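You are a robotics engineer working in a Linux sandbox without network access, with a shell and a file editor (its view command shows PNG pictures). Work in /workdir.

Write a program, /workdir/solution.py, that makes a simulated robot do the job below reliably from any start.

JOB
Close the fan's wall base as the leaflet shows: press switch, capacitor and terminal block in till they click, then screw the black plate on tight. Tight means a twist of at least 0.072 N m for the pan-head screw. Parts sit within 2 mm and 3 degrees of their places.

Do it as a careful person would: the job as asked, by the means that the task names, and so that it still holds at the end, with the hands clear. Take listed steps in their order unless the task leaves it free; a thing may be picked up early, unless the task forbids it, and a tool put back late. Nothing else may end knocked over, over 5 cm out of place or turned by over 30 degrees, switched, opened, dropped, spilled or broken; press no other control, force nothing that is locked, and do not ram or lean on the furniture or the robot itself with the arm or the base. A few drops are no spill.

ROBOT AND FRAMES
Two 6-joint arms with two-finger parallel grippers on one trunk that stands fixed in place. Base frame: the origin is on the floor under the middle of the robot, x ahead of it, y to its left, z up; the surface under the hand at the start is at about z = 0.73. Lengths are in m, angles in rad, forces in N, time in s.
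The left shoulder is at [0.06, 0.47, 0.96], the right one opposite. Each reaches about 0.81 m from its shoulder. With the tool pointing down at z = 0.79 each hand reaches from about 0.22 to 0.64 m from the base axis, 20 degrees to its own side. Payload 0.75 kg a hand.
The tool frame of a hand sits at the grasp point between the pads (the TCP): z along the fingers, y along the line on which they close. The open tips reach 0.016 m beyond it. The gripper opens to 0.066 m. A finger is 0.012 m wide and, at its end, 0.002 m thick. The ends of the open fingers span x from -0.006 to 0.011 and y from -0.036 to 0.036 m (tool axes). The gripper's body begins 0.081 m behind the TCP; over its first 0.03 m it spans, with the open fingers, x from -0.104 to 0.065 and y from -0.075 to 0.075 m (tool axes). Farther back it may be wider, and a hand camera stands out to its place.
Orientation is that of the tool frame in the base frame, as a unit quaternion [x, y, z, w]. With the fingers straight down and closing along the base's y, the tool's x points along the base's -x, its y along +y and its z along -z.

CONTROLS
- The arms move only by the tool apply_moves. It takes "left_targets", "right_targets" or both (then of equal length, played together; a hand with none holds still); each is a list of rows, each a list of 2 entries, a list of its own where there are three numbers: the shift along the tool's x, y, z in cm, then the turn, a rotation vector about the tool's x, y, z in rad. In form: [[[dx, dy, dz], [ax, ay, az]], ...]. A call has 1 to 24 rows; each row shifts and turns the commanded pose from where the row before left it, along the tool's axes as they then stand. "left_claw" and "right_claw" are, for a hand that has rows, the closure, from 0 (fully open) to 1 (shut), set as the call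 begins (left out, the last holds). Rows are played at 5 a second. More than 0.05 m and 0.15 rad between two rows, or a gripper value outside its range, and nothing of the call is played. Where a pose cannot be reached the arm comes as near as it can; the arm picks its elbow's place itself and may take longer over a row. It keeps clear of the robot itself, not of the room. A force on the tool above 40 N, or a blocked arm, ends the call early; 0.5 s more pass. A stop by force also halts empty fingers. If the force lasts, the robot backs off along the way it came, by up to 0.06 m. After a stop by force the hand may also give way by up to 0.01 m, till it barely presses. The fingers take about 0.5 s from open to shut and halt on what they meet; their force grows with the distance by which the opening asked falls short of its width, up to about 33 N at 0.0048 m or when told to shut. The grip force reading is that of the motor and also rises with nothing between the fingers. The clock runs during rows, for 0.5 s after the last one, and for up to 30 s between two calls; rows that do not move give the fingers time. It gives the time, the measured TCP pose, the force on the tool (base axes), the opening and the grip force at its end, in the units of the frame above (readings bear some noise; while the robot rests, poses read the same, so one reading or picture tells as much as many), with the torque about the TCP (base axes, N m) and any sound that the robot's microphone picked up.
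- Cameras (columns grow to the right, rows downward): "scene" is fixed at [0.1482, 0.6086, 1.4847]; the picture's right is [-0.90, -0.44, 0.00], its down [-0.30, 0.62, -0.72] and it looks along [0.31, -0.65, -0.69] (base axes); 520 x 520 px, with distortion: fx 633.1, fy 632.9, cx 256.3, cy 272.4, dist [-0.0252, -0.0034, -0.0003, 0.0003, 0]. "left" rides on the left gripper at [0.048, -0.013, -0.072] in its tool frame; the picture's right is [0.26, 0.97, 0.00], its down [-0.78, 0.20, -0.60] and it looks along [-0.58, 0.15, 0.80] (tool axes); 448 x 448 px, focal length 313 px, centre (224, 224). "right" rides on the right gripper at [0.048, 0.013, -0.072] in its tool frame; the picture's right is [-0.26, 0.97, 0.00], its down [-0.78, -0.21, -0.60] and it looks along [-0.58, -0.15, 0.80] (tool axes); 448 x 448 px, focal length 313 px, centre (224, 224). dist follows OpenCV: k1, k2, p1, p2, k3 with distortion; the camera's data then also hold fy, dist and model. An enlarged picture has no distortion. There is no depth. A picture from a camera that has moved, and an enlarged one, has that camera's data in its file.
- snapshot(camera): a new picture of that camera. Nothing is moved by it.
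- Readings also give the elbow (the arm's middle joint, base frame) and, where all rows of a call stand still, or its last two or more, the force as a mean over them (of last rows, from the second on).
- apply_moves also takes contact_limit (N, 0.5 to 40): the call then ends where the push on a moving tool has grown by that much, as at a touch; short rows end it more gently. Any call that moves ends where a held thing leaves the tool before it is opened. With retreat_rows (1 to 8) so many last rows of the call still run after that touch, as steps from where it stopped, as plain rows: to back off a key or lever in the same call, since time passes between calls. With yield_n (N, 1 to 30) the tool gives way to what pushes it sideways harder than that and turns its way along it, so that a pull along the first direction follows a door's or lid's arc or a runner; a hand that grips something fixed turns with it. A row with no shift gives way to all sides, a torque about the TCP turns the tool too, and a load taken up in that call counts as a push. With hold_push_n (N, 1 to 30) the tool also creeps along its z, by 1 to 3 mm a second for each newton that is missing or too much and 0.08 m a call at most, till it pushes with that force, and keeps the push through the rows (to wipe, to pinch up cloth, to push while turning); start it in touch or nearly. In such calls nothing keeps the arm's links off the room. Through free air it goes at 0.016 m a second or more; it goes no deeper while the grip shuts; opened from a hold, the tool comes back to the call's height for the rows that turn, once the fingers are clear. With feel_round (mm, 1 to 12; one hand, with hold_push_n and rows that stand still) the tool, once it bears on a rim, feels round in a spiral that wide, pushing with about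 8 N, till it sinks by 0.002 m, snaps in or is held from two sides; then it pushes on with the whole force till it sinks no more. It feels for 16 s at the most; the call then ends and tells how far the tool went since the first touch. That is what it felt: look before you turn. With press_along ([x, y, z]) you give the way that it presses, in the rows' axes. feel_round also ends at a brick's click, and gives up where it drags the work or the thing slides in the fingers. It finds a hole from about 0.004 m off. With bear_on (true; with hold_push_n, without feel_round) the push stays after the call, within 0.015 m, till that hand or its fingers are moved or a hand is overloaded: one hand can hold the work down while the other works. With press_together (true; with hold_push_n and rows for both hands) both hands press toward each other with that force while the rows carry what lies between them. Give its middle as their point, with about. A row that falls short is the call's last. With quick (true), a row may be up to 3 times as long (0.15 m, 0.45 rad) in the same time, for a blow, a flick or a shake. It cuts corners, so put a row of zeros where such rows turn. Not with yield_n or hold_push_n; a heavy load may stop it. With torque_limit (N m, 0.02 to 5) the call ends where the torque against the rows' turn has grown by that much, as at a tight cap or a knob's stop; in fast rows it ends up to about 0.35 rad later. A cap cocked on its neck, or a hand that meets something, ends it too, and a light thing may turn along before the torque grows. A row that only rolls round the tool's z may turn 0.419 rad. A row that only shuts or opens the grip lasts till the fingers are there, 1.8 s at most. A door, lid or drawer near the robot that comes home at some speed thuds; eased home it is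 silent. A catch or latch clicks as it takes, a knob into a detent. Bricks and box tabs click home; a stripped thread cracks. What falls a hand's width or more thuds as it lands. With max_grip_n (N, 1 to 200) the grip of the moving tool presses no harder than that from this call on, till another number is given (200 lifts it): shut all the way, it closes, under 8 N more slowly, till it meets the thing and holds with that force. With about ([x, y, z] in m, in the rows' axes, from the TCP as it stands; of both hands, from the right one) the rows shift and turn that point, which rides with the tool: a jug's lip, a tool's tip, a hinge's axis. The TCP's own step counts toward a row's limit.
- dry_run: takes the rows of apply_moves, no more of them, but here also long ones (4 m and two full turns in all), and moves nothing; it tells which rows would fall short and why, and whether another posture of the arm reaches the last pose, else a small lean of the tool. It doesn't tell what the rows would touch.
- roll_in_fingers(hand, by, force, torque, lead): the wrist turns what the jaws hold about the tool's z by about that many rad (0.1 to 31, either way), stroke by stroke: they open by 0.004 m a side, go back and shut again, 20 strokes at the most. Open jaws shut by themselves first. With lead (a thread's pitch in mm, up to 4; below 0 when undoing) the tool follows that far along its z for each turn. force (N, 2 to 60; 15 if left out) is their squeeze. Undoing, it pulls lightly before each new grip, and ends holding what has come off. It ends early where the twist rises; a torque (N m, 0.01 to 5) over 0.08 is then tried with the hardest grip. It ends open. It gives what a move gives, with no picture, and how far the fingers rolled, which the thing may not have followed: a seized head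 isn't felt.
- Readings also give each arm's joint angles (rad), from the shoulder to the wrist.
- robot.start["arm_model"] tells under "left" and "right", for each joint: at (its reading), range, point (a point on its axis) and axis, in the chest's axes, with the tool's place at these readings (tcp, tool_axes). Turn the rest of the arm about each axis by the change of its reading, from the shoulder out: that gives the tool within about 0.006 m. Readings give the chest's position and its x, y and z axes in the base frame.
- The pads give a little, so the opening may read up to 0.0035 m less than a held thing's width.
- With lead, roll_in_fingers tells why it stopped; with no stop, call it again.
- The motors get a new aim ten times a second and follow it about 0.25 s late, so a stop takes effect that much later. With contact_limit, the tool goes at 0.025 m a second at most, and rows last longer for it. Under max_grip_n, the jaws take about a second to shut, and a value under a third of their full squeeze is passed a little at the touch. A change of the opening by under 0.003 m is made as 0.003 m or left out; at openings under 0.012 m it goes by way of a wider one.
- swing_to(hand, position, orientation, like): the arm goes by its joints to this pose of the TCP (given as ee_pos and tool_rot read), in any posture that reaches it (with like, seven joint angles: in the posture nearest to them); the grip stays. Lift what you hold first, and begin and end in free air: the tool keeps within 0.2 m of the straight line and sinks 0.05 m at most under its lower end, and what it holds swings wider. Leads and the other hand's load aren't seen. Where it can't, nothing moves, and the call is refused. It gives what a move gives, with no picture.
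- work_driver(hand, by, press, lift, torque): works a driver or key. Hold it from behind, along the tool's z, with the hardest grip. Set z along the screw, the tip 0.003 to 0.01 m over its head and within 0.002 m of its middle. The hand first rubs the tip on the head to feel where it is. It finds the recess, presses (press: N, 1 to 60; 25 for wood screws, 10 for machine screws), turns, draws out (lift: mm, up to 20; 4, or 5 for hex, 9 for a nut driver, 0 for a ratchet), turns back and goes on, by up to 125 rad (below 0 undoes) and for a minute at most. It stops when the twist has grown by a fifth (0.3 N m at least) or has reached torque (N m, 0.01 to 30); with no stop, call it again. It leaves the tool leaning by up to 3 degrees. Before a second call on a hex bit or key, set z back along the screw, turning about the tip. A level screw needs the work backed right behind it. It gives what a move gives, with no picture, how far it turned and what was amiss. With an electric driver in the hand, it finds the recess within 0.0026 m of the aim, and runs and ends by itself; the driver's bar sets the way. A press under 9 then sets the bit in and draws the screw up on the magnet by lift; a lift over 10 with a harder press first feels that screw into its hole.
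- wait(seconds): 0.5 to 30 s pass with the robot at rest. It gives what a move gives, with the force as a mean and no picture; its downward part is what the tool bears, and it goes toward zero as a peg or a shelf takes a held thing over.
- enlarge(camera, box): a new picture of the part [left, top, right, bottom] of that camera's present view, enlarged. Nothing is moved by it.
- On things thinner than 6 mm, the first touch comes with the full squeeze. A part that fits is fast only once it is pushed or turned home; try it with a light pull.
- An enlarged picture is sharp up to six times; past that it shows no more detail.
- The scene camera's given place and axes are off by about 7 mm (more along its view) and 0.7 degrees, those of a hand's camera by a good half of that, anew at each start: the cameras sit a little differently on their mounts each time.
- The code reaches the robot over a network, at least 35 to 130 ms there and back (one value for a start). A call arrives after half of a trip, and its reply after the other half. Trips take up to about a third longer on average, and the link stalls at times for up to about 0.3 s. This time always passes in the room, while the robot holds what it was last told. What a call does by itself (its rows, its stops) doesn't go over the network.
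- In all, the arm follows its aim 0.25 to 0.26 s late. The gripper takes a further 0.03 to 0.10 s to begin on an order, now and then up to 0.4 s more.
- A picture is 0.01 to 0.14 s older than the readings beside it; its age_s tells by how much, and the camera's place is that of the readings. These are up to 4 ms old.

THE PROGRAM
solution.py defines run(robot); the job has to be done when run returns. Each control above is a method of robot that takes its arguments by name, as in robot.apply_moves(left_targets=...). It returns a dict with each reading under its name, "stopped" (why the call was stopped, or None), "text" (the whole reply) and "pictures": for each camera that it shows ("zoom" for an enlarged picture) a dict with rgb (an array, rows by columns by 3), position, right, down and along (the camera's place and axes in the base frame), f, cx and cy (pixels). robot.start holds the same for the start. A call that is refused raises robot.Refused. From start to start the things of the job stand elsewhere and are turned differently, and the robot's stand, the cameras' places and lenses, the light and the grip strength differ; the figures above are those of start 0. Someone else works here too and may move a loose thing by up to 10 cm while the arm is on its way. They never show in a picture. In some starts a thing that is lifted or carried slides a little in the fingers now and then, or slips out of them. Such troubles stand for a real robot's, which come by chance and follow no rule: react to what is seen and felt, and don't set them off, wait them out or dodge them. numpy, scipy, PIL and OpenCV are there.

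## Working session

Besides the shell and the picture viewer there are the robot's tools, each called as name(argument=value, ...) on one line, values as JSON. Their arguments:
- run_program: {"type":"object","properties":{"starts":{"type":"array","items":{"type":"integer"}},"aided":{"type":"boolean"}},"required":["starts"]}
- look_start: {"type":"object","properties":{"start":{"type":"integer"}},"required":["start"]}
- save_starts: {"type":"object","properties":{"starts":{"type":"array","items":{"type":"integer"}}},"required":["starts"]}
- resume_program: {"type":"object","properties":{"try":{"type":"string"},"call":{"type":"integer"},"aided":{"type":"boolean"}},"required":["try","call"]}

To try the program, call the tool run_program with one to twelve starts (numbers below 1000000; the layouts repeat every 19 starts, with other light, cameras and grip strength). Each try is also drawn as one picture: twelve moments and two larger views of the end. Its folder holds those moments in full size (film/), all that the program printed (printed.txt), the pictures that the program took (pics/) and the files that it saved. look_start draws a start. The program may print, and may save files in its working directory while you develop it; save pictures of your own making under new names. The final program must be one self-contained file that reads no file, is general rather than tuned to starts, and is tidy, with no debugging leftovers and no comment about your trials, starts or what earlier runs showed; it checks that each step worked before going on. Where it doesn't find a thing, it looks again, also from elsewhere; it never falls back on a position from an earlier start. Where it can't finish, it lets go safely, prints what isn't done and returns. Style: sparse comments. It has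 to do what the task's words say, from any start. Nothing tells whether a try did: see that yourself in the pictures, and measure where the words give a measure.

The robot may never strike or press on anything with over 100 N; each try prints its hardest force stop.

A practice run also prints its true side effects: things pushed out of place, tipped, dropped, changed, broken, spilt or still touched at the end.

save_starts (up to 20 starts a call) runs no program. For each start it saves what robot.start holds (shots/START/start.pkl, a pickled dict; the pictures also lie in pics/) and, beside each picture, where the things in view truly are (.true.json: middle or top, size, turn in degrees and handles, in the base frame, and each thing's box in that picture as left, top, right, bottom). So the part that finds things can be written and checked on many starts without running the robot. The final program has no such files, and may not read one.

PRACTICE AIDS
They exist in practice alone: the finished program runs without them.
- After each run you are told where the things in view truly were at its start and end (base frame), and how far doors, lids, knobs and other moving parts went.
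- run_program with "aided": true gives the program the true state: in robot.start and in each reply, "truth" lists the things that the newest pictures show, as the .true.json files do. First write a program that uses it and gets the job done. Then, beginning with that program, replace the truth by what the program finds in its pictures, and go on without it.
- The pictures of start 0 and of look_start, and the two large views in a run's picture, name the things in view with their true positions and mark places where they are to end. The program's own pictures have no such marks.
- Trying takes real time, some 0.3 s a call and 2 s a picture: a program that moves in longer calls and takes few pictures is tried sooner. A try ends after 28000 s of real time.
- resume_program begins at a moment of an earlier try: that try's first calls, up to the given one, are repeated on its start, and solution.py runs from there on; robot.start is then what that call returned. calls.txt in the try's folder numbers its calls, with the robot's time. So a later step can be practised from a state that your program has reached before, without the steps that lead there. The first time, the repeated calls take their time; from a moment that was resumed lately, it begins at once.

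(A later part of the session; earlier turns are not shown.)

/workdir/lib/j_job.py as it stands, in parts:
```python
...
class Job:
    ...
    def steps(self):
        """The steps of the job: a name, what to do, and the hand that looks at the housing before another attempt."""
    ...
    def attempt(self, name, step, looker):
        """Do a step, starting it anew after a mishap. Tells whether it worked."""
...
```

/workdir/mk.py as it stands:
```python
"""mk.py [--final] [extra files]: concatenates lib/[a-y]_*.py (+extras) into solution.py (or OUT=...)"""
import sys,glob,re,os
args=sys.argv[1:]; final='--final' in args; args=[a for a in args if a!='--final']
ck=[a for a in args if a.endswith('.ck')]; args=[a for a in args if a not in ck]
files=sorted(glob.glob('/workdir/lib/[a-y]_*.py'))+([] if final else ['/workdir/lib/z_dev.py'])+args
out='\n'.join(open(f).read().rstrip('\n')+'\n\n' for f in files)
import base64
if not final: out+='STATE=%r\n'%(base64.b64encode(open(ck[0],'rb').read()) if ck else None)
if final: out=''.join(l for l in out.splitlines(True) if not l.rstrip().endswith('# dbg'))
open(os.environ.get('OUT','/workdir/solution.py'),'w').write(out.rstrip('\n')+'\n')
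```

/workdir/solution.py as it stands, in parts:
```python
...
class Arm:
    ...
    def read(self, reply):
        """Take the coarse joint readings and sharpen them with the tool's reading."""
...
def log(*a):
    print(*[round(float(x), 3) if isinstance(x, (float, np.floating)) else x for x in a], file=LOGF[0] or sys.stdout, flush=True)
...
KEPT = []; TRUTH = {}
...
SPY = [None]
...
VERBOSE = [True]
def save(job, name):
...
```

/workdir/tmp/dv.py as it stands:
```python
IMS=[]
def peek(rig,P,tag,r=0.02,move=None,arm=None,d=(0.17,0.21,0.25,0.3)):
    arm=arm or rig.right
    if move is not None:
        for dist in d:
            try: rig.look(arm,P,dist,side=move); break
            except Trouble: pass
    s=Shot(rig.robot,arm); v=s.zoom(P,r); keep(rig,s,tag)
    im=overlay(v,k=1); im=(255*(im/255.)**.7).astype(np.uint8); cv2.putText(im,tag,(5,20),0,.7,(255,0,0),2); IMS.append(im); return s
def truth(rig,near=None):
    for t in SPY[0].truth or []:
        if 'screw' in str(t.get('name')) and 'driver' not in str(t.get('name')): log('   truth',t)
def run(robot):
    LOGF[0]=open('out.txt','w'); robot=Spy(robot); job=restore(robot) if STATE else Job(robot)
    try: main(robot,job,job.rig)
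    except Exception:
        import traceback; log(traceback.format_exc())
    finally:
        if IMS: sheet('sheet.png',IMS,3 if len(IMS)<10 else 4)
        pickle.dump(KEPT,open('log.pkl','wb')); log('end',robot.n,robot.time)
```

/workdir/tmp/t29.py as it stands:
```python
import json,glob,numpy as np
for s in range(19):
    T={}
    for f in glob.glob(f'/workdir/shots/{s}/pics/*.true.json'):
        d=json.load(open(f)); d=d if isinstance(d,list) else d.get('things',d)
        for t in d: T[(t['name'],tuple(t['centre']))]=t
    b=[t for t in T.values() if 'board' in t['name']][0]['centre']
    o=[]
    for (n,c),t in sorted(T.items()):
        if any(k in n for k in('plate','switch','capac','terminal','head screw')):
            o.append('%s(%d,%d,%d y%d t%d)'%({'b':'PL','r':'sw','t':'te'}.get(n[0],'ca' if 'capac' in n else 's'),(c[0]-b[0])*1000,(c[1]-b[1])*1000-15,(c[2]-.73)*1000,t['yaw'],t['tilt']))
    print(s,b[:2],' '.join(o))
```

```bash
cd /workdir && cat lib/i_plate.py lib/i_screws.py
```

```text
# The plate, which the right arm handles. Its frame is the housing's once it is in place.

PLATE_MIDDLE = Z * PLATE_TOP * MM
LEANS = np.arange(-45, 46, 5) * DEG


def plate_edges(view, T):
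    return [("dark", silhouette(view, T, LID, 5 * MM * view.scale(carry(T, PLATE_MIDDLE)))[0]), LID_EDGES[1]]


def far_plate_edges(view, T):
    """The edges of a plate in the housing that the rim does not hide."""
    edge = LID_EDGES[0][1]
    away = (np.cross(Z, edge[:, 3:]) * unit(carry(inv(T), view.pose[:3, 3]) - edge[:, :3])).sum(1) > 0.15
    return [("dark", edge[away]), LID_EDGES[1]]


def fit_plate(views, T, sigmas, widest, edges=plate_edges):
    """Fit the plate, whose spread is given about its middle."""
    lever = np.eye(6)
    lever[:3, 3:] = np.cross(PLATE_MIDDLE, np.eye(3)).T
    return fit(edges, views, T, lever @ np.diag(sigmas) ** 2 @ lever.T, np.geomspace(widest, 0.7 * MM, 8))


def grips_across(spot, across):
    """Tool poses with the fingertips at a spot given in mm, closing along a level direction, at many leans."""
    return np.array([frame(np.array(spot) * MM, leaning(across + np.pi / 2, lean, roll)) @ frame(-TIP)
                     for lean in LEANS for roll in (0, np.pi)])


class Plate:
    def __init__(self, bench):
        self.bench, self.rig, self.arm = bench, bench.rig, bench.rig.right
        self.hold = None

    def spot(self, near):
        """Look for the plate about a place."""
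        shot = self.rig.look(self.arm, near, 0.3)
        view = shot.whole()
        poses = [flat_frame(*near[:2], yaw, near[2] - PLATE_TOP * MM) for yaw in np.arange(0, 360, 5) * DEG]
        guess, score = match_level(view, LID[:1], "dark", poses, PLATE_TOP * MM, 0.12, 3 * MM)
        fits = [fit_plate([view], guess, (0.005, 0.005, 0.003 * k, 0.03 * k, 0.03 * k, 0.05), (5 + 3 * k) * MM) for k in (1, 5)]
        pose, _, share = max(fits, key=lambda result: result[2])
        keep(self.rig, shot, "plate", pose=pose)  # dbg
        log("plate spot", twist(pose), "score %.2f share %.2f" % (score, share))  # dbg
        return pose if share > 0.5 else None

    def locate(self):
        rig, bench = self.rig, self.bench
        places = [carry(rig.board, (x, y, 0.012)) for x, y in ((-0.03, -0.28), (-0.1, -0.22), (0.06, -0.3), (-0.08, -0.38))]
        places += [carry(rig.housing, (x, y, z)) for x, y, z in ((0, 0, 0.064), (0, -0.15, 0.04), (-0.12, -0.05, 0.02), (0.12, -0.05, 0.02))]
        if bench.plate is not None:
            middle = carry(bench.plate, PLATE_MIDDLE)
            bench.plate = None
            bench.chart()
            places.insert(0, np.r_[middle[:2], min(middle[2], rig.world.level(middle + drum(55, (0,))).max() + 3 * MM)])
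        for place in places:
            pose = self.spot(place)
            if pose is not None:
                views = [rig.look(self.arm, carry(pose, PLATE_MIDDLE), 0.24, side=side).whole() for side in ((-0.5, -0.5, 1), (0.3, 0.6, 1))]
                pose, _, share = fit_plate(views, pose, (0.005, 0.005, 0.008, 0.08, 0.08, 0.03), 6 * MM)
                log("plate", twist(pose) * 1000, "share %.2f" % share)  # dbg
                if share > 0.55:
                    bench.plate = pose
                    bench.chart()
                    return
        raise Trouble("the plate is nowhere to be seen")

    def grip_for(self, poses):
        """The grip on the hanger that suits these poses of the plate best, and its width."""
        grips = np.vstack([grips_across((0, 10, 65), across) for across in (0, np.pi / 2)])
        widths = np.repeat([0.03, 0.05], len(grips) // 2)
        slack = np.min([self.arm.slack(moved(pose @ grips, Z * rise)) for pose in poses for rise in (0, 0.07)], 0)
        room = np.min([self.rig.world.rooms(pose @ grips, WIDEST)[1] for pose in poses], 0)
        ease = np.where((slack > 0.03) & (room > 4 * MM), np.minimum(slack, 0.2) + 0.2 * grips[:, 2, 2] ** 2 - 2 * widths, -1)
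        return (grips[ease.argmax()], widths[ease.argmax()]) if ease.max() > -1 else None

    def check_hold(self):
        shot = Shot(self.bench.robot, self.arm)
        view, expected = shot.whole(), shot.tool @ self.hold
        fits = [fit_plate([view], expected, np.array((MM, 2 * MM, MM, 0.05, 0.015, 0.02)) * k, 5 * MM * k) for k in (1, 3)]
        pose, _, share = fits[fits[1][2] > fits[0][2] + 0.1]
        keep(self.rig, shot, "platehold", pose=pose)  # dbg
        log("plate hold", twist(inv(expected) @ pose) * 1000, "share %.2f gap %.1f" % (share, self.arm.gap / MM))  # dbg
        if share < 0.5 or self.arm.gap < 0.025:
            raise Trouble("the plate has slipped")
        self.hold = inv(shot.tool) @ pose
        self.arm.held = carry(self.hold, LID[0][::4, :3])

    def pick(self, grip, width):
        rig, arm, bench = self.rig, self.arm, self.bench
        rig.travel(arm, moved(bench.plate @ grip, Z * 0.05), gap=width + 0.015)
        rig.glide(arm, moved(bench.plate @ grip, Z * 0.018), pace=10 * MM, rest=1)
        pose, _, share = fit_plate([Shot(bench.robot, arm).whole()], bench.plate, (2 * MM, 2 * MM, MM, 0.01, 0.01, 0.015), 4 * MM)
        log("plate pregrasp", twist(inv(bench.plate) @ pose) * 1000, share)  # dbg
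        if share < 0.5:
            raise Trouble("the plate is not where it was")
        rig.lower(arm, carry(pose @ grip, TIP), within=1.2 * MM)
        rig.jaws(arm, 0.0)
        if abs(arm.gap - width) > 4.5 * MM:
            raise Trouble("the fingers did not close on the plate's hanger")
        self.hold, bench.plate = inv(arm.pose()) @ pose, None
        bench.chart()
        rig.rise(arm, 0.07)
        self.check_hold()

    def let_go(self):
        rig, arm = self.rig, self.arm
        self.forget()
        rig.jaws(arm, arm.gap + 0.015)
        rig.rise(arm)

    def put_down(self, yaw):
        """Lay the plate on the free end of the board."""
        rig, arm = self.rig, self.arm
        tool = rig.board @ flat_frame(0, -0.3, yaw, (BOARD_TOP - BOSS_TOP) * MM) @ inv(self.hold)
        rig.travel(arm, moved(tool, Z * 0.04))
        rig.glide(arm, tool, pace=6 * MM, free=False)
        self.let_go()

    def get_free(self):
        """After a mishap: lay the plate down if it is still held, else note where it was lost."""
        if self.hold is None:
            return
        if self.arm.gap > 0.02:
            self.rig.rise(self.arm, 0.03)
            self.put_down(yaw_of(inv(self.rig.board) @ self.arm.pose() @ self.hold))
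        self.forget()

    def forget(self):
        if self.hold is not None:
            self.bench.plate, self.hold, self.arm.held = self.arm.pose() @ self.hold, None, None

    def lay_on(self):
        rig, arm, bench = self.rig, self.arm, self.bench
        bench.find_housing(arm)
        self.locate()
        grip = self.grip_for([bench.plate, rig.housing])
        if grip is None:
            raise Trouble("the plate cannot be gripped where it lies")
        self.pick(*grip)
        rig.travel(arm, moved(rig.housing, Z * 0.04) @ inv(self.hold))
        self.check_hold()
        for _ in range(4):
            rig.glide(arm, moved(rig.housing, Z * 0.02) @ inv(self.hold))
            rig.glide(arm, moved(rig.housing, Z * 0.012) @ inv(self.hold), pace=4 * MM, rest=1)
            off = twist(inv(rig.housing) @ arm.pose() @ self.hold)
            log("plate hover", off * 1000)  # dbg
            if abs(off[5]) < 0.007 and norm(off[3:5]) < 0.015:
                break
        middle, seated = carry(self.hold, PLATE_MIDDLE), arm.joints(rig.housing @ inv(self.hold))
        rig.lower(arm, carry(rig.housing, PLATE_MIDDLE + Z * 4 * MM), middle, 0.6 * MM)
        log("plate low", twist(inv(rig.housing) @ arm.pose() @ self.hold) * 1000)  # dbg
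        rig.lean_on(arm, np.outer((2, 5), -Z), middle, seated, 2)
        log("plate lean", twist(inv(rig.housing) @ arm.pose() @ self.hold) * 1000)  # dbg
        for sideways in (2, 3.5):
            if carry(arm.pose(), middle)[2] > TABLE + (PLATE_TOP + 1.5) * MM:
                rig.wiggle(arm, 4, middle, seated, sideways)
                log("plate wiggle", twist(inv(rig.housing) @ arm.pose() @ self.hold) * 1000)  # dbg
        rig.lean_on(arm, -Z * 2, middle)
        self.let_go()
        self.check_seat()

    def check_seat(self):
        """See from three sides that the plate lies down inside the rim."""
        rig, bench = self.rig, self.bench
        views, sights = [], []
        rig.unsettle(2 * MM, 0.01, MM)
        for side in ((-1, 0, 1), (0.6, -0.7, 1), (0.4, 0.8, 1)):
            shot = rig.look(self.arm, carry(rig.housing, PLATE_MIDDLE), 0.24, side=side, avoid=sights)
            views.append(shot.whole())
            sights.append(views[-1].pose[:3, 2])
            seen = rig.register(shot, lambda view, T: CLOSED_EDGES[:1])
            views[-1].pose = inv(rig.housing) @ views[-1].pose
            keep_view(views[-1], "seat", LID_EDGES[0][1][:, :3])  # dbg
        pose, _, share = fit_plate(views, np.eye(4), (2 * MM, 2 * MM, 3 * MM, 0.05, 0.05, 0.02), 4 * MM, far_plate_edges)
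        heights = carry(pose, LID_EDGES[0][1][:, :3])[:, 2] / MM - PLATE_TOP
        log("plate seat", twist(pose) * 1000, "share %.2f heights %.1f %.1f" % (share, heights.min(), heights.max()), [t for t in SPY[0].truth or [] if 'plate' in t['name'] or 'housing' in t['name']])  # dbg
        if share < 0.5 or heights.max() > 2.5:
            raise Trouble("the plate does not lie inside the rim")
        bench.plate, bench.closed = None, True
        bench.chart()
# The screws: dropped into their holes by the left hand, then turned between the fingertips

TIGHT = 0.072
LEAD = 0.8 * MM / (2 * np.pi)
HEAD_TOP, HEAD_HEIGHT, SCREW_TIP = 8 * MM, 4.2 * MM, -8.2 * MM
STANDING = 4.8 * MM
HOLE_EDGES = [("any", arc(0 * Z, 3, 24))]
RING_EDGES = [("any", np.vstack([arc(8 * Z, 3.6, 32), arc(8 * Z, 2.85, 28)]))]
ROUND_HEAD = 15 * MM
WRIST = 2.85


def screw_at(boss, height):
    """The pose of an upright screw whose head is some way above the plate."""
    return frame(np.array([*boss, PLATE_TOP]) * MM + Z * (height + HEAD_HEIGHT - HEAD_TOP))


def recess(view, pose):
    """The look of a head's recess, as a unit vector."""
    points, uv = overhead(view, carry(pose, Z * HEAD_TOP), 2.6 * MM, 0.1 * MM)
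    patch = sample(np.log(view.rgb.mean(2) + 20), uv)
    patch = (blur(patch, 1) - blur(patch, 5))[norm(points - points.mean((0, 1))) < 2.4 * MM]
    return unit(patch - patch.mean())


class Screws:
    def __init__(self, bench, hand):
        self.bench, self.rig, self.hand = bench, bench.rig, hand
        self.twists = {}

    def side_views(self, hole):
        """Two views of the held screw from the right hand, each placed by the hole that it shows."""
        rig, tool, views, sights = self.rig, self.rig.left.pose(), [], []
        across = tool[:3, 1] * np.sign(tool[:3, 1] @ (rig.right.shoulder - hole))
        ahead = unit(tool[:3, 2] * (1, 1, 0))
        for side in (across + 0.5 * Z, across + 1.2 * ahead + Z, ahead + Z, across + 0.6 * ahead + 0.4 * Z):
            view = rig.look(rig.right, hole, 0.17, side=side, avoid=sights).zoom(hole + Z * 0.008, 0.022)
            sights.append(unit(hole - view.pose[:3, 3]))
            view.hidden |= view.mask([carry(tool @ self.hand.hold, solid) for solid in SCREW.solids])
            score, guess = match([view], lambda *_: HOLE_EDGES, [frame(hole)], 5 * MM, (5 * MM, 5 * MM, 0), 0.25 * MM)[0]
            seen, _, share = fit(lambda *_: HOLE_EDGES, [view], guess, spread_of(MM, 0.01), np.array([0.6, 0.4, 0.3, 0.2]) * MM, floor=0.01)
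            log("hole", (seen[:3, 3] - hole) * 1000, sights[-1], "score %.2f share %.2f" % (score, share))  # dbg
            keep_view(view, "hole", carry(seen, HOLE_EDGES[0][1][:, :3]), pose=seen)  # dbg
            if share > 0.6:
                view.pose, view.hidden = moved(view.pose, hole - seen[:3, 3]), 0 * view.hidden
                views.append(view)
            if len(views) == 2:
                return views
        raise Trouble("a hole in the plate cannot be seen")

    def view_again(self, earlier, hole):
        view = Shot(self.bench.robot, self.rig.right).zoom(hole + Z * 0.008, 0.022)
        view.pose = earlier.pose
        return view

    def insert(self, boss):
        rig, hand, arm = self.rig, self.hand, self.rig.left
        goal = hand.fetch(SCREW, lambda: [rig.housing @ screw_at(boss, 7 * MM) @ spin for spin in SCREW.spins])
        hole = carry(rig.housing, np.array([*boss, PLATE_TOP]) * MM)
        hand.bring(goal, 13 * MM)
        spread = spread_of(2 * MM, 0.12)
        for _ in range(5):
            views = self.side_views(hole)
            seen, share = SCREW.search_in_fingers(views, arm.pose() @ hand.hold, arm.pose(), spread)
            keep_view(views[0], "side", carry(seen, SCREW.corners), pose=seen), keep_view(views[1], "side", carry(seen, SCREW.corners), pose=seen)  # dbg
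            log("side", (carry(seen, Z * SCREW_TIP) - hole) * 1000, "believed", (carry(arm.pose() @ hand.hold, Z * SCREW_TIP) - hole) * 1000, seen[:3, 2], "share %.2f" % share)  # dbg
            if share < 0.45:
                raise Trouble("the screw cannot be seen in the fingers")
            offset = carry(arm.pose() @ hand.hold, Z * 5 * MM) - carry(seen, Z * 5 * MM)
            hand.hold = inv(arm.pose()) @ moved(seen, offset)
            tip = carry(hand.hold, Z * SCREW_TIP)
            if angle(seen[:3, 2], Z) < 9 * DEG:
                rig.lower(arm, hole + offset + Z * 1.5 * MM, tip, 0.4 * MM)
                for depth in (1.5, 4.5):
                    rig.creep(arm, hole + offset - Z * depth * MM - carry(arm.pose(), tip), tip)
                view = self.view_again(views[-1], hole)
                seen, _, share = SCREW.refine([view], moved(arm.pose() @ hand.hold, -offset), spread_of(0.7 * MM, 0.15), sunk=hole[2] + MM)
                miss = carry(seen, Z * SCREW_TIP) - hole
                keep_view(view, "in", carry(seen, SCREW.corners), pose=seen)  # dbg
                log("in", miss * 1000, (carry(arm.pose(), tip) - offset - hole) * 1000, seen[:3, 2], "share %.2f" % share)  # dbg
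                if share > 0.4 and miss[2] < -1.5 * MM and norm(miss[:2]) < 2 * MM:
                    return self.leave(boss, views[-1], hole)
                rig.rise(arm, 0.012, 4 * MM)
            upright = frame(goal[:3, 3], rot(np.cross(seen[:3, 2], Z)) @ seen[:3, :3])
            rig.glide(arm, moved(upright, offset + Z * 13 * MM) @ inv(hand.hold), pace=5 * MM, rest=1)
        raise Trouble("the screw does not go into its hole")

    def leave(self, boss, earlier, hole):
        """Let go of the screw, and see that it stands in its hole."""
        self.hand.let_go()
        view, expected = self.view_again(earlier, hole), self.rig.housing @ screw_at(boss, STANDING)
        seen, _, share = SCREW.refine([view], expected, spread_of(1.5 * MM, 0.1), 3 * MM, hole[2] + MM)
        keep_view(view, "left", carry(seen, SCREW.corners), pose=seen)  # dbg
        log("stands", (seen - expected)[:3, 3] * 1000, seen[:3, 2], "share %.2f" % share)  # dbg
        self.rig.park(self.rig.right)
        if share < 0.4 or norm((seen - expected)[:3, 3]) > 4 * MM:
            self.bench.lost = hole
            raise Trouble("the screw does not stand in its hole")
        self.bench.fitted.append(Thing(SCREW, screw_at(boss, STANDING)))
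        self.bench.chart()

    def find_head(self, arm, pose, window=3 * MM):
        """A screw's pose by the ring on its head, and the look of its recess; None if it is not seen."""
        view = Shot(self.bench.robot, arm).zoom(carry(pose, Z * HEAD_TOP), 0.012)

        def edges(view, T):
            return RING_EDGES + [("any", *silhouette(view, T, SCREW.solids[:1], 8))]

        guess = match([view], edges, [pose], 0.012, (window, window, 0), 0.2 * MM)[0][1]
        sight = unit(carry(guess, Z * HEAD_TOP) - view.pose[:3, 3])
        reaches = np.array([0.5, 0.4, 0.3, 0.25, 0.2, 0.15]) * MM
        fits = [fit(lambda *_: RING_EDGES, [view], moved(guess, sight * d * MM), spread_of(3 * MM, 0.02), reaches) for d in (0, -4, 4)]
        seen, _, share = max(fits, key=lambda result: result[2])
        keep_view(view, "head", carry(seen, RING_EDGES[0][1][:, :3]), pose=seen)  # dbg
        log("head", (seen - pose)[:3, 3] * 1000, "share %.2f" % share)  # dbg
        return (frame(carry(seen, Z * HEAD_TOP) - Z * HEAD_TOP), recess(view, seen)) if share > 0.62 else None

    def roll(self, arm, to, gap, push=0.0):
        """Set the fingers, then roll the wrist alone to an angle that grows clockwise."""
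        start = arm.aim(arm.q, np.zeros(6))
        end = start - push * arm.jacobian(arm.q)[2] / STIFFNESS
        reply = self.rig.play({arm: [start] * (2 if gap else 3) + [end, np.r_[end[:5], arm.sign * to]]}, gap=gap, rest=1)
        arm.lead = np.zeros(6)
        return reply

    def feel(self, arm, by, steps):
        """Roll the wrist slowly on; gives the mean torque against it."""
        torques = []
        for _ in range(steps):
            commands = [arm.command + np.eye(6)[5] * arm.sign * by / steps * k / 3 for k in (1, 2, 3)]
            torques.append(self.rig.play({arm: commands})[arm.side + "_ft_torque"][2])
        return np.mean(torques[1:])

    def straddle(self, boss):
        """Put the nearer hand round a head.

        Gives the arm, the screw's pose, the plate's level as felt, and the middle and length of the wrist's sweep
        within which lowered fingers keep off the rim.
        """
        rig = self.rig
        pose, outward = rig.housing @ screw_at(boss, STANDING / 2), np.array(boss) - (0, 60.5 if boss[1] > 0 else -84.5)
        tool = frame(carry(pose, Z * 0.002), leaning(yaw_of(rig.housing) + np.arctan2(outward[1], outward[0]), 0))
        arm = min(rig.arms, key=lambda arm: norm(arm.shoulder - tool[:3, 3]))
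        inward = arm.sign * (arm.solve(tool) - arm.errors[:6])[5]
        first, last = max(inward - 1.4, -WRIST), min(inward + 1.4, WRIST)
        tool = tool @ turn(Z * ((first + last) / 2 - inward))
        rig.park(rig.other(arm))
        rig.travel(arm, moved(tool, Z * 0.055), gap=ROUND_HEAD)
        rig.glide(arm, moved(tool, Z * (TIP[2] + 0.013)), pace=8 * MM, rest=1)
        for to in ((first + last) / 2, first, last):
            self.roll(arm, to, ROUND_HEAD)
            found = self.find_head(arm, pose, 6 * MM)
            if found:
                break
        else:
            raise Trouble("a screw's head cannot be seen")
        self.roll(arm, (first + last) / 2, ROUND_HEAD)
        pose, tips = found[0], Z * TIP[2]
        level = np.r_[pose[:2, 3], TABLE + PLATE_TOP * MM]
        rig.lower(arm, level + Z * 4 * MM, tips)
        rig.lean_on(arm, -Z * 5, tips, arm.joints(moved(arm.pose(), level - carry(arm.pose(), tips))))
        floor = carry(arm.pose(), tips)[2]
        log("floor", arm.side, (floor - level[2]) / MM, "head over it", (pose[2, 3] + HEAD_TOP - HEAD_HEIGHT - floor) / MM, first, last)  # dbg
        rig.lean_on(arm, Z * 0.5, tips)
        rig.settle(arm, np.r_[pose[:2, 3], floor + 3.5 * MM], tips, height=1)
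        return arm, pose, floor, (first + last) / 2, last - first

    def tighten(self, boss):
        """Run a screw down stroke by stroke, then turn on till it has held against the hardest grip several times."""
        rig = self.rig
        arm, pose, floor, middle, sweep = self.straddle(boss)
        idle = self.feel(arm, 0.4, 8)
        before, stalls, unseen, twists, lowest = None, 0, 0, [], np.inf
        height = pose[2, 3] + HEAD_TOP - HEAD_HEIGHT - floor
        for _ in range(70):
            strokes = [(0, 2 * WRIST, 1.9), (middle, 0.75 * np.pi, 0.65 if sweep > 2.3 else 9), (middle, 1.14, 0.5)]
            centre, length = next(((c, a) for c, a, least in strokes if height > least * MM and not stalls), (middle, np.pi / 4))
            last = length == np.pi / 4
            self.roll(arm, centre - length / 2, ROUND_HEAD)
            found = self.find_head(arm, pose)
            unseen = 0 if found else unseen + 1
            if unseen > 3:
                raise Trouble("a screw's head cannot be seen")
            pose, look = found or (pose, None)
            height = pose[2, 3] + HEAD_TOP - HEAD_HEIGHT - floor
            likeness = 0 if before is None or look is None else before @ look
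            stalls += likeness > 0.35 and (last or height < 1.2 * MM)
            log("stroke %.2f height %.2f like %.2f stalls %d" % (length, height / MM, likeness, stalls), twists, screw_truth(pose))  # dbg
            if stalls >= 6 and np.max(twists, initial=0) >= TIGHT or stalls >= 11:
                break
            level = max(height + 0.3 * MM, 2.9 * MM) if length > np.pi else max(height, 0) + 0.7 * MM
            rig.settle(arm, np.r_[pose[:2, 3], floor + level], np.array([(2.5 if last else 0.7) * MM, 0, TIP[2]]), tries=3, height=1.2)
            try:
                if last and stalls:
                    self.roll(arm, centre - length / 2, 0.0)
                    twists.append(self.feel(arm, length, 5) - idle)
                else:
                    self.roll(arm, centre + length / 2, 0.0, 3.0 * (length > np.pi and height > lowest - 0.3 * MM))
            except Trouble as trouble:
                log("stroke:", trouble)  # dbg
                look = None
            log("   grip %.1f" % (arm.gap / MM), (carry(arm.pose(), Z * TIP[2]) - np.r_[pose[:2, 3], floor]) * 1000)  # dbg
            before, lowest = look if 6.8 * MM < arm.gap < 9 * MM else None, min(lowest, height)
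            height -= length * LEAD
        rig.rise(arm)
        if stalls < 6 or height > MM:
            raise Trouble("a screw does not go home")
        self.twists[boss] = max(twists, default=0.0)
```

```bash
cd /workdir && cat lib/j_job.py
```

```text
# The job

WORKPLACE = np.array([0.40, 0.04])
NEAREST = 0.205


class Job:
    def __init__(self, robot):
        self.robot, self.bench = robot, Bench(robot)
        self.rig, self.hand, self.plate = self.bench.rig, Hand(self.bench), Plate(self.bench)
        self.screws = Screws(self.bench, self.hand)

    def get_ready(self):
        """Calibrate both hands' cameras and both arms on the housing."""
        rig, bench = self.rig, self.bench
        for arm in rig.arms:
            rig.swing(arm, arm.joints(parking(arm)))
        bench.chart()
        for arm in (rig.right, rig.left):
            picture, s = self.robot.start["pictures"][arm.side], arm.sign
            for side in (Z, (-0.5, 0, 1), (0, -0.5 * s, 1)):
                if arm.lens_found or rig.find_lens(arm, picture):
                    break
                rig.look(arm, carry(rig.housing, Z * 0.05), 0.25, side=side)
                picture = self.robot.snapshot(camera=arm.side)["pictures"][arm.side]
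            looks = ((0.36, Z, None), (0.27, Z, s * 1.57), (0.24, (-0.5, 0, 1), 0), (0.24, (0, -0.5 * s, 1), -s * 1.57),
                     (0.22, (-0.5, -0.5 * s, 1), 3.14), (0.2, Z, None))
            if sum(bench.view_housing(arm, distance, side=side, roll=roll) for distance, side, roll in looks) < 4:
                raise Trouble(f"the {arm.side} camera does not find the housing")
            rig.park(arm)
        bench.home = rig.board

    def drag(self, grips, gap, stops):
        """Slide the board by one of these grips on the housing, so that the housing passes through the stops."""
        rig, arm = self.rig, self.rig.right
        places = [rig.housing] + stops
        joints = np.array([arm.solve(place @ grips) for place in places])
        slack = np.min([arm.slack(moved(place @ grips, Z * rise)) for place in places for rise in (0, 0.05)], 0)
        ease = np.minimum(slack, 0.2) + 0.2 * grips[:, 2, 2] ** 2
        room = np.minimum(rig.world.room(places[0] @ grips, gap), rig.world.rooms(places[-1] @ grips, gap)[1])
        ease[(slack < 0.02) | (room < MM) | ~(abs(np.diff(joints, axis=0)).max((0, 2)) < 1.5)] = -1
        if ease.max() < 0:
            raise Trouble("the housing cannot be gripped")
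        grip = grips[ease.argmax()]
        log("drag", ease.max(), np.arccos(-grip[2, 2]) / DEG)  # dbg
        rig.travel(arm, moved(places[0] @ grip, Z * 0.05), gap=gap)
        rig.glide(arm, places[0] @ grip, pace=8 * MM)
        rig.jaws(arm, 0.0)
        hold = inv(places[0]) @ arm.pose()
        log("gap", arm.gap)  # dbg
        try:
            for place in stops:
                goal = moved(place @ hold, -Z * MM)
                rig.glide(arm, goal, pace=10 * MM, free=False)
                log("  short", twist(inv(place) @ arm.pose() @ inv(hold)) * 1000)  # dbg
                beyond = moved(goal, 0.8 * (goal - arm.pose())[:3, 3] * (1, 1, 0))
                if arm.slack(beyond) > 0:
                    rig.play({arm: np.linspace(arm.command, arm.aim(arm.joints(beyond), np.sign(arm.joints(beyond) - arm.q)), 4)[1:]})
                log("  then", twist(inv(place) @ arm.pose() @ inv(hold)) * 1000)  # dbg
            rig.lean_on(arm, 0 * Z)
        finally:
            place = arm.pose() @ inv(hold)
            rig.places += np.r_[place[:2, 3], yaw_of(place)] - rig.places[HOUSING]
            rig.unsettle(5 * MM, 0.08, MM)
            if self.bench.plate is not None:
                self.bench.plate = rig.housing @ inv(places[0]) @ self.bench.plate
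            self.bench.chart()
        rig.jaws(arm, gap)
        rig.rise(arm)
        self.bench.find_housing(arm, 2)

    def bring_near(self):
        """Slide the board to where both arms reach the housing from above."""
        rig = self.rig
        self.plate.locate()
        for _ in range(3):
            x, y = rig.housing[:2, 3]
            least = NEAREST + x - carry(self.bench.plate, LID[0])[:, 0].min()
            goal = flat_frame(max(WORKPLACE[0], least), WORKPLACE[1])
            off = twist(inv(goal) @ rig.housing)
            log("off workplace", off * 1000)  # dbg
            if norm(off[:2]) < 0.022 and abs(off[5]) < 8 * DEG:
                rig.park(rig.right)
                return self.bench.find_housing(rig.left, 2)
            stops = [flat_frame(max(WORKPLACE[0] - 0.025, least), y), flat_frame(goal[0, 3], y)] * (abs(off[1]) > 0.04)
            self.drag(grips_across((-54.8, -15, 34), 9.5 * DEG), 0.022, stops + [goal])
        raise Trouble("the board does not slide to its place")

    def put_back(self):
        """Slide the board back to where it was, a little short so as not to touch what stands behind it."""
        rig, home = self.rig, moved(self.bench.home, -X * 0.012)
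        rig.park(rig.left)
        self.bench.find_housing(rig.right)
        for _ in range(4):
            ends = np.outer((-0.3, 0.3), Y)
            log("off home", (carry(rig.housing, ends) - carry(home, ends)) * 1000)  # dbg
            if norm(carry(rig.housing, ends) - carry(home, ends)).max() < 0.022:
                return
            stops = [flat_frame(min(rig.housing[0, 3], home[0, 3]), home[1, 3], yaw_of(home)), home]
            self.drag(np.vstack([grips_across((0, 10, 65), across) for across in (0, np.pi / 2)]), WIDEST, stops)
        raise Trouble("the board does not slide back")

    def set_in(self, kind):
        """Put a part into its seat."""
        rig, hand, arm = self.rig, self.hand, self.rig.left
        goal = hand.fetch(kind, lambda: [moved(rig.housing @ kind.seat @ spin, Z * 3 * MM) for spin in kind.spins])
        seat, rise = inv(rig.housing) @ goal, 13 * MM - kind.corners[:, 2].min() - kind.half[2]
        for _ in range(3):
            rig.travel(arm, moved(rig.housing @ seat, Z * 0.05) @ inv(hand.hold), rest=2)
            self.bench.glance(arm)
            goal = rig.housing @ seat
            hand.bring(goal, rise)
            rig.glide(arm, moved(goal, Z * (rise - 3 * MM)) @ inv(hand.hold))
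            foot = carry(hand.hold, -Z * kind.half[2])
            for height in np.arange(rise - 4 * MM, 3 * MM, -5 * MM):
                rig.settle(arm, carry(goal, Z * (height - kind.half[2])), foot, 0.8 * MM, 3)
                log("down", carry(inv(rig.housing), carry(arm.pose(), foot)) * 1000)  # dbg
            start = arm.q
            rig.lean_on(arm, np.outer((4, 8, 12), -Z), foot, start)
            for sideways in (2.5, 4, None):
                log("lean", carry(inv(rig.housing), carry(arm.pose(), foot)) * 1000)  # dbg
                if carry(arm.pose(), foot)[2] < TABLE + (SEAT_FLOOR + 4) * MM:
                    rig.lean_on(arm, -Z * 0.5, foot)
                    return hand.let_go()
                if sideways:
                    rig.wiggle(arm, 11, foot, start, sideways)
            rig.rise(arm, 0.03, 5 * MM)
        raise Trouble(f"the {kind.name} does not go into its seat")

    def press_home(self, kind):
        """Press on a part with the shut fingers, harder and harder, till it clicks."""
        rig, arm = self.rig, self.rig.left
        top = carry(rig.housing @ kind.seat, Z * kind.corners[:, 2].max())
        tools = np.array([frame(top, leaning(toward, lean, roll)) @ frame(-TIP) for toward in np.arange(0, 360, 15) * DEG
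                          for lean in np.arange(0, 36, 5) * DEG for roll in (0, np.pi)])
        slack = np.minimum(arm.slack(tools), arm.slack(moved(tools, Z * 0.03)))
        tool = tools[np.argmax(np.minimum(slack, 0.3) - 0.5 * np.arccos(-tools[:, 2, 2]))]
        rig.travel(arm, moved(tool, Z * 0.03), gap=0.0)
        rig.glide(arm, moved(tool, Z * 0.012), pace=8 * MM)
        rig.lower(arm, top + Z * 6 * MM)
        start = arm.joints(moved(arm.pose(), -Z * 5 * MM))
        for force in range(4, 52, 4):
            reply = rig.lean_on(arm, -Z * force, start=start, rows=2)
            height = (carry(arm.pose(), TIP) - top)[2]
            log("press", force, (carry(arm.pose(), TIP) - top) * 1000, reply["left_contact_force"])  # dbg
            if rig.clicked or force > 12 and abs(height) > 6 * MM:
                break
        rig.lean_on(arm, -Z * 0.5)
        rig.rise(arm)

    def fit_part(self, kind):
        self.rig.clicked = False
        thing = self.set_in(kind)
        try:
            if not self.rig.clicked:
                self.press_home(kind)
        finally:
            if self.rig.clicked:
                self.bench.fitted.append(Thing(kind, kind.seat))
            else:
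                self.bench.loose.insert(0, thing)
            self.bench.chart()
        if not self.rig.clicked:
            raise Trouble(f"the {kind.name} does not click home")

    def regroup(self):
        """After a mishap: free both hands and bring them clear."""
        rig = self.rig
        for handler in (self.plate, self.hand):
            arm = handler.arm
            try:
                handler.get_free()
            except Trouble:
                handler.forget()
            if arm.pose()[2, 3] < TABLE + 0.12:
                rig.jaws(arm, arm.gap + OPENING)
                rig.rise(arm)
            rig.reset(arm)
            self.bench.chart()
            rig.park(arm)

    def steps(self):
        """The steps of the job: a name, what to do, and the hand that looks at the housing before another attempt."""
        rig, bench = self.rig, self.bench
        yield "calibrating", self.get_ready, None
        yield "bringing the board near", self.bring_near, rig.right
        yield "finding the parts", lambda: bench.survey(lambda: not any(map(bench.missing, (*PARTS, SCREW)))), rig.left
        for kind in PARTS:
            yield f"pressing in the {kind.name}", lambda: bench.has_fitted(kind) or self.fit_part(kind), rig.left
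        yield "laying the plate on", lambda: (rig.park(rig.left), self.plate.lay_on(), rig.park(rig.right)), None
        for i, boss in enumerate(BOSSES[::-1]):
            yield f"putting in screw {i + 1}", lambda: self.screws.insert(boss), rig.left
        for i, boss in enumerate(BOSSES[::-1]):
            yield f"tightening screw {i + 1}", lambda: self.screws.tighten(boss), rig.left if boss[1] > 0 else rig.right
        yield "putting the board back", self.put_back, None

    def attempt(self, name, step, looker):
        """Do a step, starting it anew after a mishap. Tells whether it worked."""
        for again in range(5):
            try:
                if again:
                    self.regroup()
                    if looker:
                        self.bench.find_housing(looker)
                step()
                return True
            except (Trouble, self.robot.Refused) as trouble:
                print(f"{name}: {trouble}")
                log("TROUBLE", name, ":", trouble, "call", SPY[0].n)  # dbg
        return False


def run(robot):
    job = Job(robot)
    steps = job.steps()
    for name, step, looker in steps:
        if not job.attempt(name, step, looker):
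            print("Not done:", ", ".join([name] + [later for later, _, _ in steps]))
            break
    job.attempt("clearing the hands", job.regroup, None)
```

```bash
cd /workdir && cat > tmp/full.py <<'EOF'
UNTIL = None
def brief():
    T = SPY[0].truth or []
    return '; '.join('%s %s y%d t%d' % (t['name'].split()[-1], np.round(np.array(t.get('centre', t.get('top', (0, 0, 0)))) * 1000).astype(int).tolist(), t.get('yaw', 0), t.get('tilt', 0)) for t in T if any(k in t['name'] for k in ('head screw', 'switch', 'capac', 'terminal', 'plate', 'housing', 'base')))
def main(robot, job, rig):
    VERBOSE[0] = True
    first = getattr(job, 'step_no', 0)
    for i, (name, step, looker) in enumerate(job.steps()):
        if i < first: continue
        t0 = time.process_time()
        log('=== STEP', i, name, 'call', robot.n, 'time', robot.time)
        ok = job.attempt(name, step, looker)
        log('=== DONE' if ok else '=== FAILED', i, name, 'cpu %.0f' % (time.process_time() - t0), brief())
        if not ok: break
        job.step_no = i + 1
        save(job, 's%02d' % (i + 1))
        pickle.dump(KEPT, open('log%02d.pkl' % i, 'wb')); KEPT.clear()
        if UNTIL is not None and i >= UNTIL: return
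    job.attempt("clearing the hands", job.regroup, None)
    log('twists', job.screws.twists)
EOF
python mk.py tmp/dv.py tmp/full.py && python -c "import solution" && (python -m pyflakes solution.py 2>/dev/null || echo nopyflakes); df -h /workdir | tail -1; du -sh runs; cat tmp/ld.py
```

```text
nopyflakes
/dev/vda        252G  3.2G   79G   4% /
1.1G	runs
from meas import *
def load(run,tags,rel=True):
    out=[]
    for d in pickle.load(open(f'/workdir/runs/{run}/log.pkl','rb')):
        if d['tag'] in tags:
            vs=[View(p,p['pose']) for p in d['views']]
            for v in vs:
                v.hide_fingers(d['tool'],d['gap'],.001)
                if rel: v.pose=inv(flat_frame(*d['places'][0]))@v.pose
            out.append(vs)
    return out
def grid(im,xs,ys,pitch,step=20):
    for x in range(int(np.ceil(xs[0]/step))*step,xs[1],step):
        u=int((x-xs[0])/pitch); cv2.line(im,(u,0),(u,6),(0,255,0)); cv2.putText(im,str(x),(u-10,18),0,.35,(0,255,0))
    for y in range(int(np.ceil(ys[0]/step))*step,ys[1],step):
        u=int((ys[1]-y)/pitch); cv2.line(im,(0,u),(6,u),(0,255,0)); cv2.putText(im,str(y),(8,u+4),0,.35,(0,255,0))
    return im
KINDS={'switch':'SWITCH','capac':'CAPACITOR','terminal':'TERMINAL','head screw':'SCREW'}
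def closes(run):
    """yields (kind, truth dict, [[whole,zoom]...], record)"""
    L=[d for d in pickle.load(open(f'/workdir/runs/{run}/log.pkl','rb')) if d['tag']=='close']
    for i in range(0,len(L)-2,3):
        t=L[i]['thing']; kind=[globals()[v] for k,v in KINDS.items() if k in t['name']][0]; V=[]
        for d in L[i:i+3]:
            vs=[View(p,p['pose']) for p in d['views']]
            for v in vs: v.hide_fingers(d['tool'],d['gap'],.0007)
            V.append(vs)
        yield kind,t,V,L[i]
def crop(v,c,r,n=200,pts=(),gamma=.7):
    u=v.project(c); k=n/(v.scale(c)*2*r); M=np.array([[k,0,n/2-k*u[0]],[0,k,n/2-k*u[1]]])
    im=cv2.warpAffine((255*(np.clip(v.rgb,0,255)/255)**gamma).astype(np.uint8),M,(n,n),flags=cv2.INTER_CUBIC)
    if len(pts):
        for a,b in v.project(pts)*k+M[:,2]:
            if 0<=a<n and 0<=b<n: cv2.circle(im,(int(a*8),int(b*8)),5,(255,0,0),-1,cv2.LINE_AA,3)
    return im
```

```bash
cd /workdir && cat > chk.py <<'EOF'
"""Poor man's lint: undefined globals, unused locals, unused top-level names / methods, long lines."""
import ast, builtins, symtable, sys, re
f=sys.argv[1] if len(sys.argv)>1 else 'solution.py'; src=open(f).read(); top=symtable.symtable(src,f,'exec')
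G={s.get_name() for s in top.get_symbols() if s.is_assigned() or s.is_imported() or s.is_namespace()}|set(dir(builtins))
def walk(t):
    for s in t.get_symbols():
        if s.is_global() and s.is_referenced() and s.get_name() not in G: print('undefined',s.get_name(),'in',t.get_name(),t.get_lineno())
    for c in t.get_children(): walk(c)
walk(top)
tree=ast.parse(src)
if '--unused' in sys.argv:
    for n in ast.walk(tree):
        if isinstance(n,ast.FunctionDef):
            st={x.id for x in ast.walk(n) if isinstance(x,ast.Name) and isinstance(x.ctx,ast.Store)}|{a.arg for a in n.args.args}
            ld={x.id for x in ast.walk(n) if isinstance(x,ast.Name) and isinstance(x.ctx,ast.Load)}
            for v in st-ld-{'_','self'}: print('unused local',v,'in',n.name,n.lineno)
    names=[n.name for n in ast.walk(tree) if isinstance(n,(ast.FunctionDef,ast.ClassDef))]+[s.get_name() for s in top.get_symbols()]
    for v in set(names):
        if len(re.findall(r'\b%s\b'%re.escape(v),src))<2 and not v.startswith('__') and v!='run': print('unused name',v)
    for i,l in enumerate(src.split('\n')):
        if len(l)>130: print('long',i+1,len(l))
attrs={n.attr for n in ast.walk(tree) if isinstance(n,ast.Attribute) and isinstance(n.ctx,ast.Store)}|{n.name for n in ast.walk(tree) if isinstance(n,ast.FunctionDef)}|{t.id for c in ast.walk(tree) if isinstance(c,ast.ClassDef) for a in c.body if isinstance(a,ast.Assign) for t in ast.walk(a) if isinstance(t,ast.Name)}
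for n in ast.walk(tree):
    if isinstance(n,ast.Attribute) and isinstance(n.value,(ast.Name,ast.Attribute)):
        b=n.value.id if isinstance(n.value,ast.Name) else n.value.attr
        if b in('self','rig','bench','hand','arm','plate','screws','world','kind','thing','shot','view','job') and n.attr not in attrs: print('no attribute',b,n.attr,n.lineno)
EOF
python chk.py; python tmp/t29.py | head -40
```

```text
0 [0.513, -0.058] PL(-32,-261,18 y176 t0) s(-101,297,3 y-167 t78) s(10,368,13 y-135 t77) s(29,280,13 y-41 t77) s(86,243,13 y2 t77) ca(-49,159,16 y-152 t90) sw(79,171,26 y-18 t90) te(77,356,17 y-136 t90)
1 [0.463, -0.058] PL(-63,-302,18 y130 t0) s(21,188,12 y144 t78) s(30,301,12 y90 t78) s(98,228,3 y155 t78) s(100,256,8 y8 t119) ca(13,360,16 y98 t90) sw(68,157,26 y178 t90) te(-105,130,14 y-63 t107)
2 [0.513, -0.208] PL(-89,-252,18 y-4 t4) s(-103,295,7 y179 t43) s(-11,355,12 y-54 t78) s(24,244,12 y66 t78) s(49,229,12 y-102 t78) ca(57,270,21 y-90 t0) sw(96,207,26 y20 t90) te(31,351,17 y-69 t90)
3 [0.463, -0.108] PL(-56,-330,18 y-153 t0) s(-111,131,3 y-18 t78) s(-89,154,12 y-156 t78) s(22,310,12 y-67 t78) s(99,239,3 y26 t78) ca(11,377,16 y158 t90) sw(99,178,26 y0 t107) te(68,288,17 y-61 t90)
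4 [0.463, -0.158] PL(-10,-336,18 y-105 t0) s(-107,133,3 y-27 t78) s(-56,162,12 y-69 t78) s(57,387,12 y-113 t78) s(89,383,12 y70 t78) ca(86,321,16 y-123 t90) sw(72,195,31 y-117 t4) te(5,361,17 y-166 t90)
5 [0.513, -0.108] PL(-56,-314,18 y-162 t0) s(-100,209,4 y39 t77) s(112,371,3 y-21 t78) ca(41,294,16 y31 t90) sw(39,216,26 y70 t90) te(94,327,17 y77 t90)
6 [0.463, -0.058] PL(0,-310,18 y-90 t0) s(-106,158,3 y162 t78) s(71,149,12 y3 t78) s(100,155,3 y73 t78) s(113,292,3 y-160 t78) ca(-56,155,16 y-23 t90) sw(5,222,29 y-127 t21) te(10,378,17 y47 t90)
7 [0.463, -0.058] PL(-41,-315,18 y-124 t0) s(-113,234,3 y-4 t78) s(5,385,12 y-59 t78) s(89,324,12 y84 t78) s(109,272,3 y79 t78) ca(59,236,16 y-27 t90) sw(96,173,26 y12 t90) te(57,350,20 y-90 t0)
8 [0.463, -0.108] PL(14,-336,18 y-83 t0) s(-101,121,3 y-142 t78) s(102,375,3 y35 t78) s(111,231,4 y53 t77) s(118,307,3 y-96 t78) ca(5,376,16 y-130 t90) sw(118,174,17 y5 t90) te(57,350,20 y-90 t0)
9 [0.463, -0.108] PL(0,-310,18 y-90 t0) s(-104,325,8 y137 t180) s(-63,171,12 y150 t78) s(-16,355,12 y157 t78) s(24,267,12 y133 t78) ca(99,260,15 y52 t107) sw(54,207,31 y-113 t4) te(56,334,17 y-111 t90)
10 [0.463, -0.058] PL(-45,-241,18 y-176 t0) s(-106,258,3 y144 t78) s(29,291,12 y-43 t78) s(82,338,12 y-147 t78) s(83,388,12 y-136 t78) ca(-55,155,16 y179 t90) sw(25,212,26 y92 t90) te(0,162,17 y94 t90)
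11 [0.513, -0.058] PL(0,-310,18 y-90 t0) s(20,335,13 y-178 t77) s(23,385,13 y-19 t77) s(36,237,13 y150 t77) s(111,171,3 y-113 t78) ca(61,296,16 y91 t90) sw(54,190,31 y-90 t0) te(69,388,17 y-134 t90)
12 [0.563, -0.058] PL(0,-310,18 y-90 t0) s(-84,149,12 y-168 t78) s(-32,166,12 y-171 t78) s(67,350,12 y-28 t78) s(98,133,8 y21 t30) ca(88,280,16 y73 t90) sw(36,197,31 y50 t9) te(-9,384,17 y9 t90)
13 [0.463, -0.108] PL(0,-310,18 y-90 t0) s(-111,222,3 y166 t78) s(-7,162,12 y-86 t78) s(46,236,12 y51 t78) s(59,151,12 y-127 t78) ca(9,363,16 y1 t90) sw(107,199,22 y0 t81) te(81,342,17 y100 t90)
14 [0.463, -0.108] PL(0,-310,18 y-90 t0) s(69,152,12 y18 t78) s(91,137,12 y47 t78) s(103,189,3 y-85 t78) s(105,234,3 y22 t78) ca(108,298,11 y-81 t65) sw(59,259,26 y141 t90) te(12,355,17 y175 t90)
15 [0.463, -0.158] PL(0,-310,18 y-90 t0) s(-67,157,13 y83 t77) s(-4,167,13 y-52 t77) s(45,389,13 y-5 t77) s(116,338,3 y110 t78) ca(91,274,16 y28 t90) sw(68,231,26 y-122 t90) te(19,328,17 y-83 t90)
16 [0.513, -0.058] PL(-41,-307,18 y-69 t0) s(30,292,12 y117 t78) s(40,386,12 y-15 t78) s(62,155,12 y1 t78) s(111,273,3 y44 t78) ca(100,204,14 y-43 t76) sw(-5,171,26 y-135 t90) te(62,333,17 y-104 t90)
17 [0.513, -0.058] PL(-29,-293,18 y-179 t0) s(-111,209,3 y87 t78) s(30,346,13 y12 t77) s(65,310,13 y-173 t77) s(101,232,3 y-25 t78) ca(83,279,16 y-161 t90) sw(54,190,31 y-90 t0) te(57,350,20 y-90 t0)
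18 [0.463, -0.158] PL(-42,-285,18 y154 t0) s(20,364,12 y0 t78) s(22,226,12 y2 t78) s(88,131,12 y107 t78) s(101,179,8 y-17 t180) ca(31,293,16 y-139 t90) sw(26,164,26 y122 t90) te(108,273,12 y86 t116)
```

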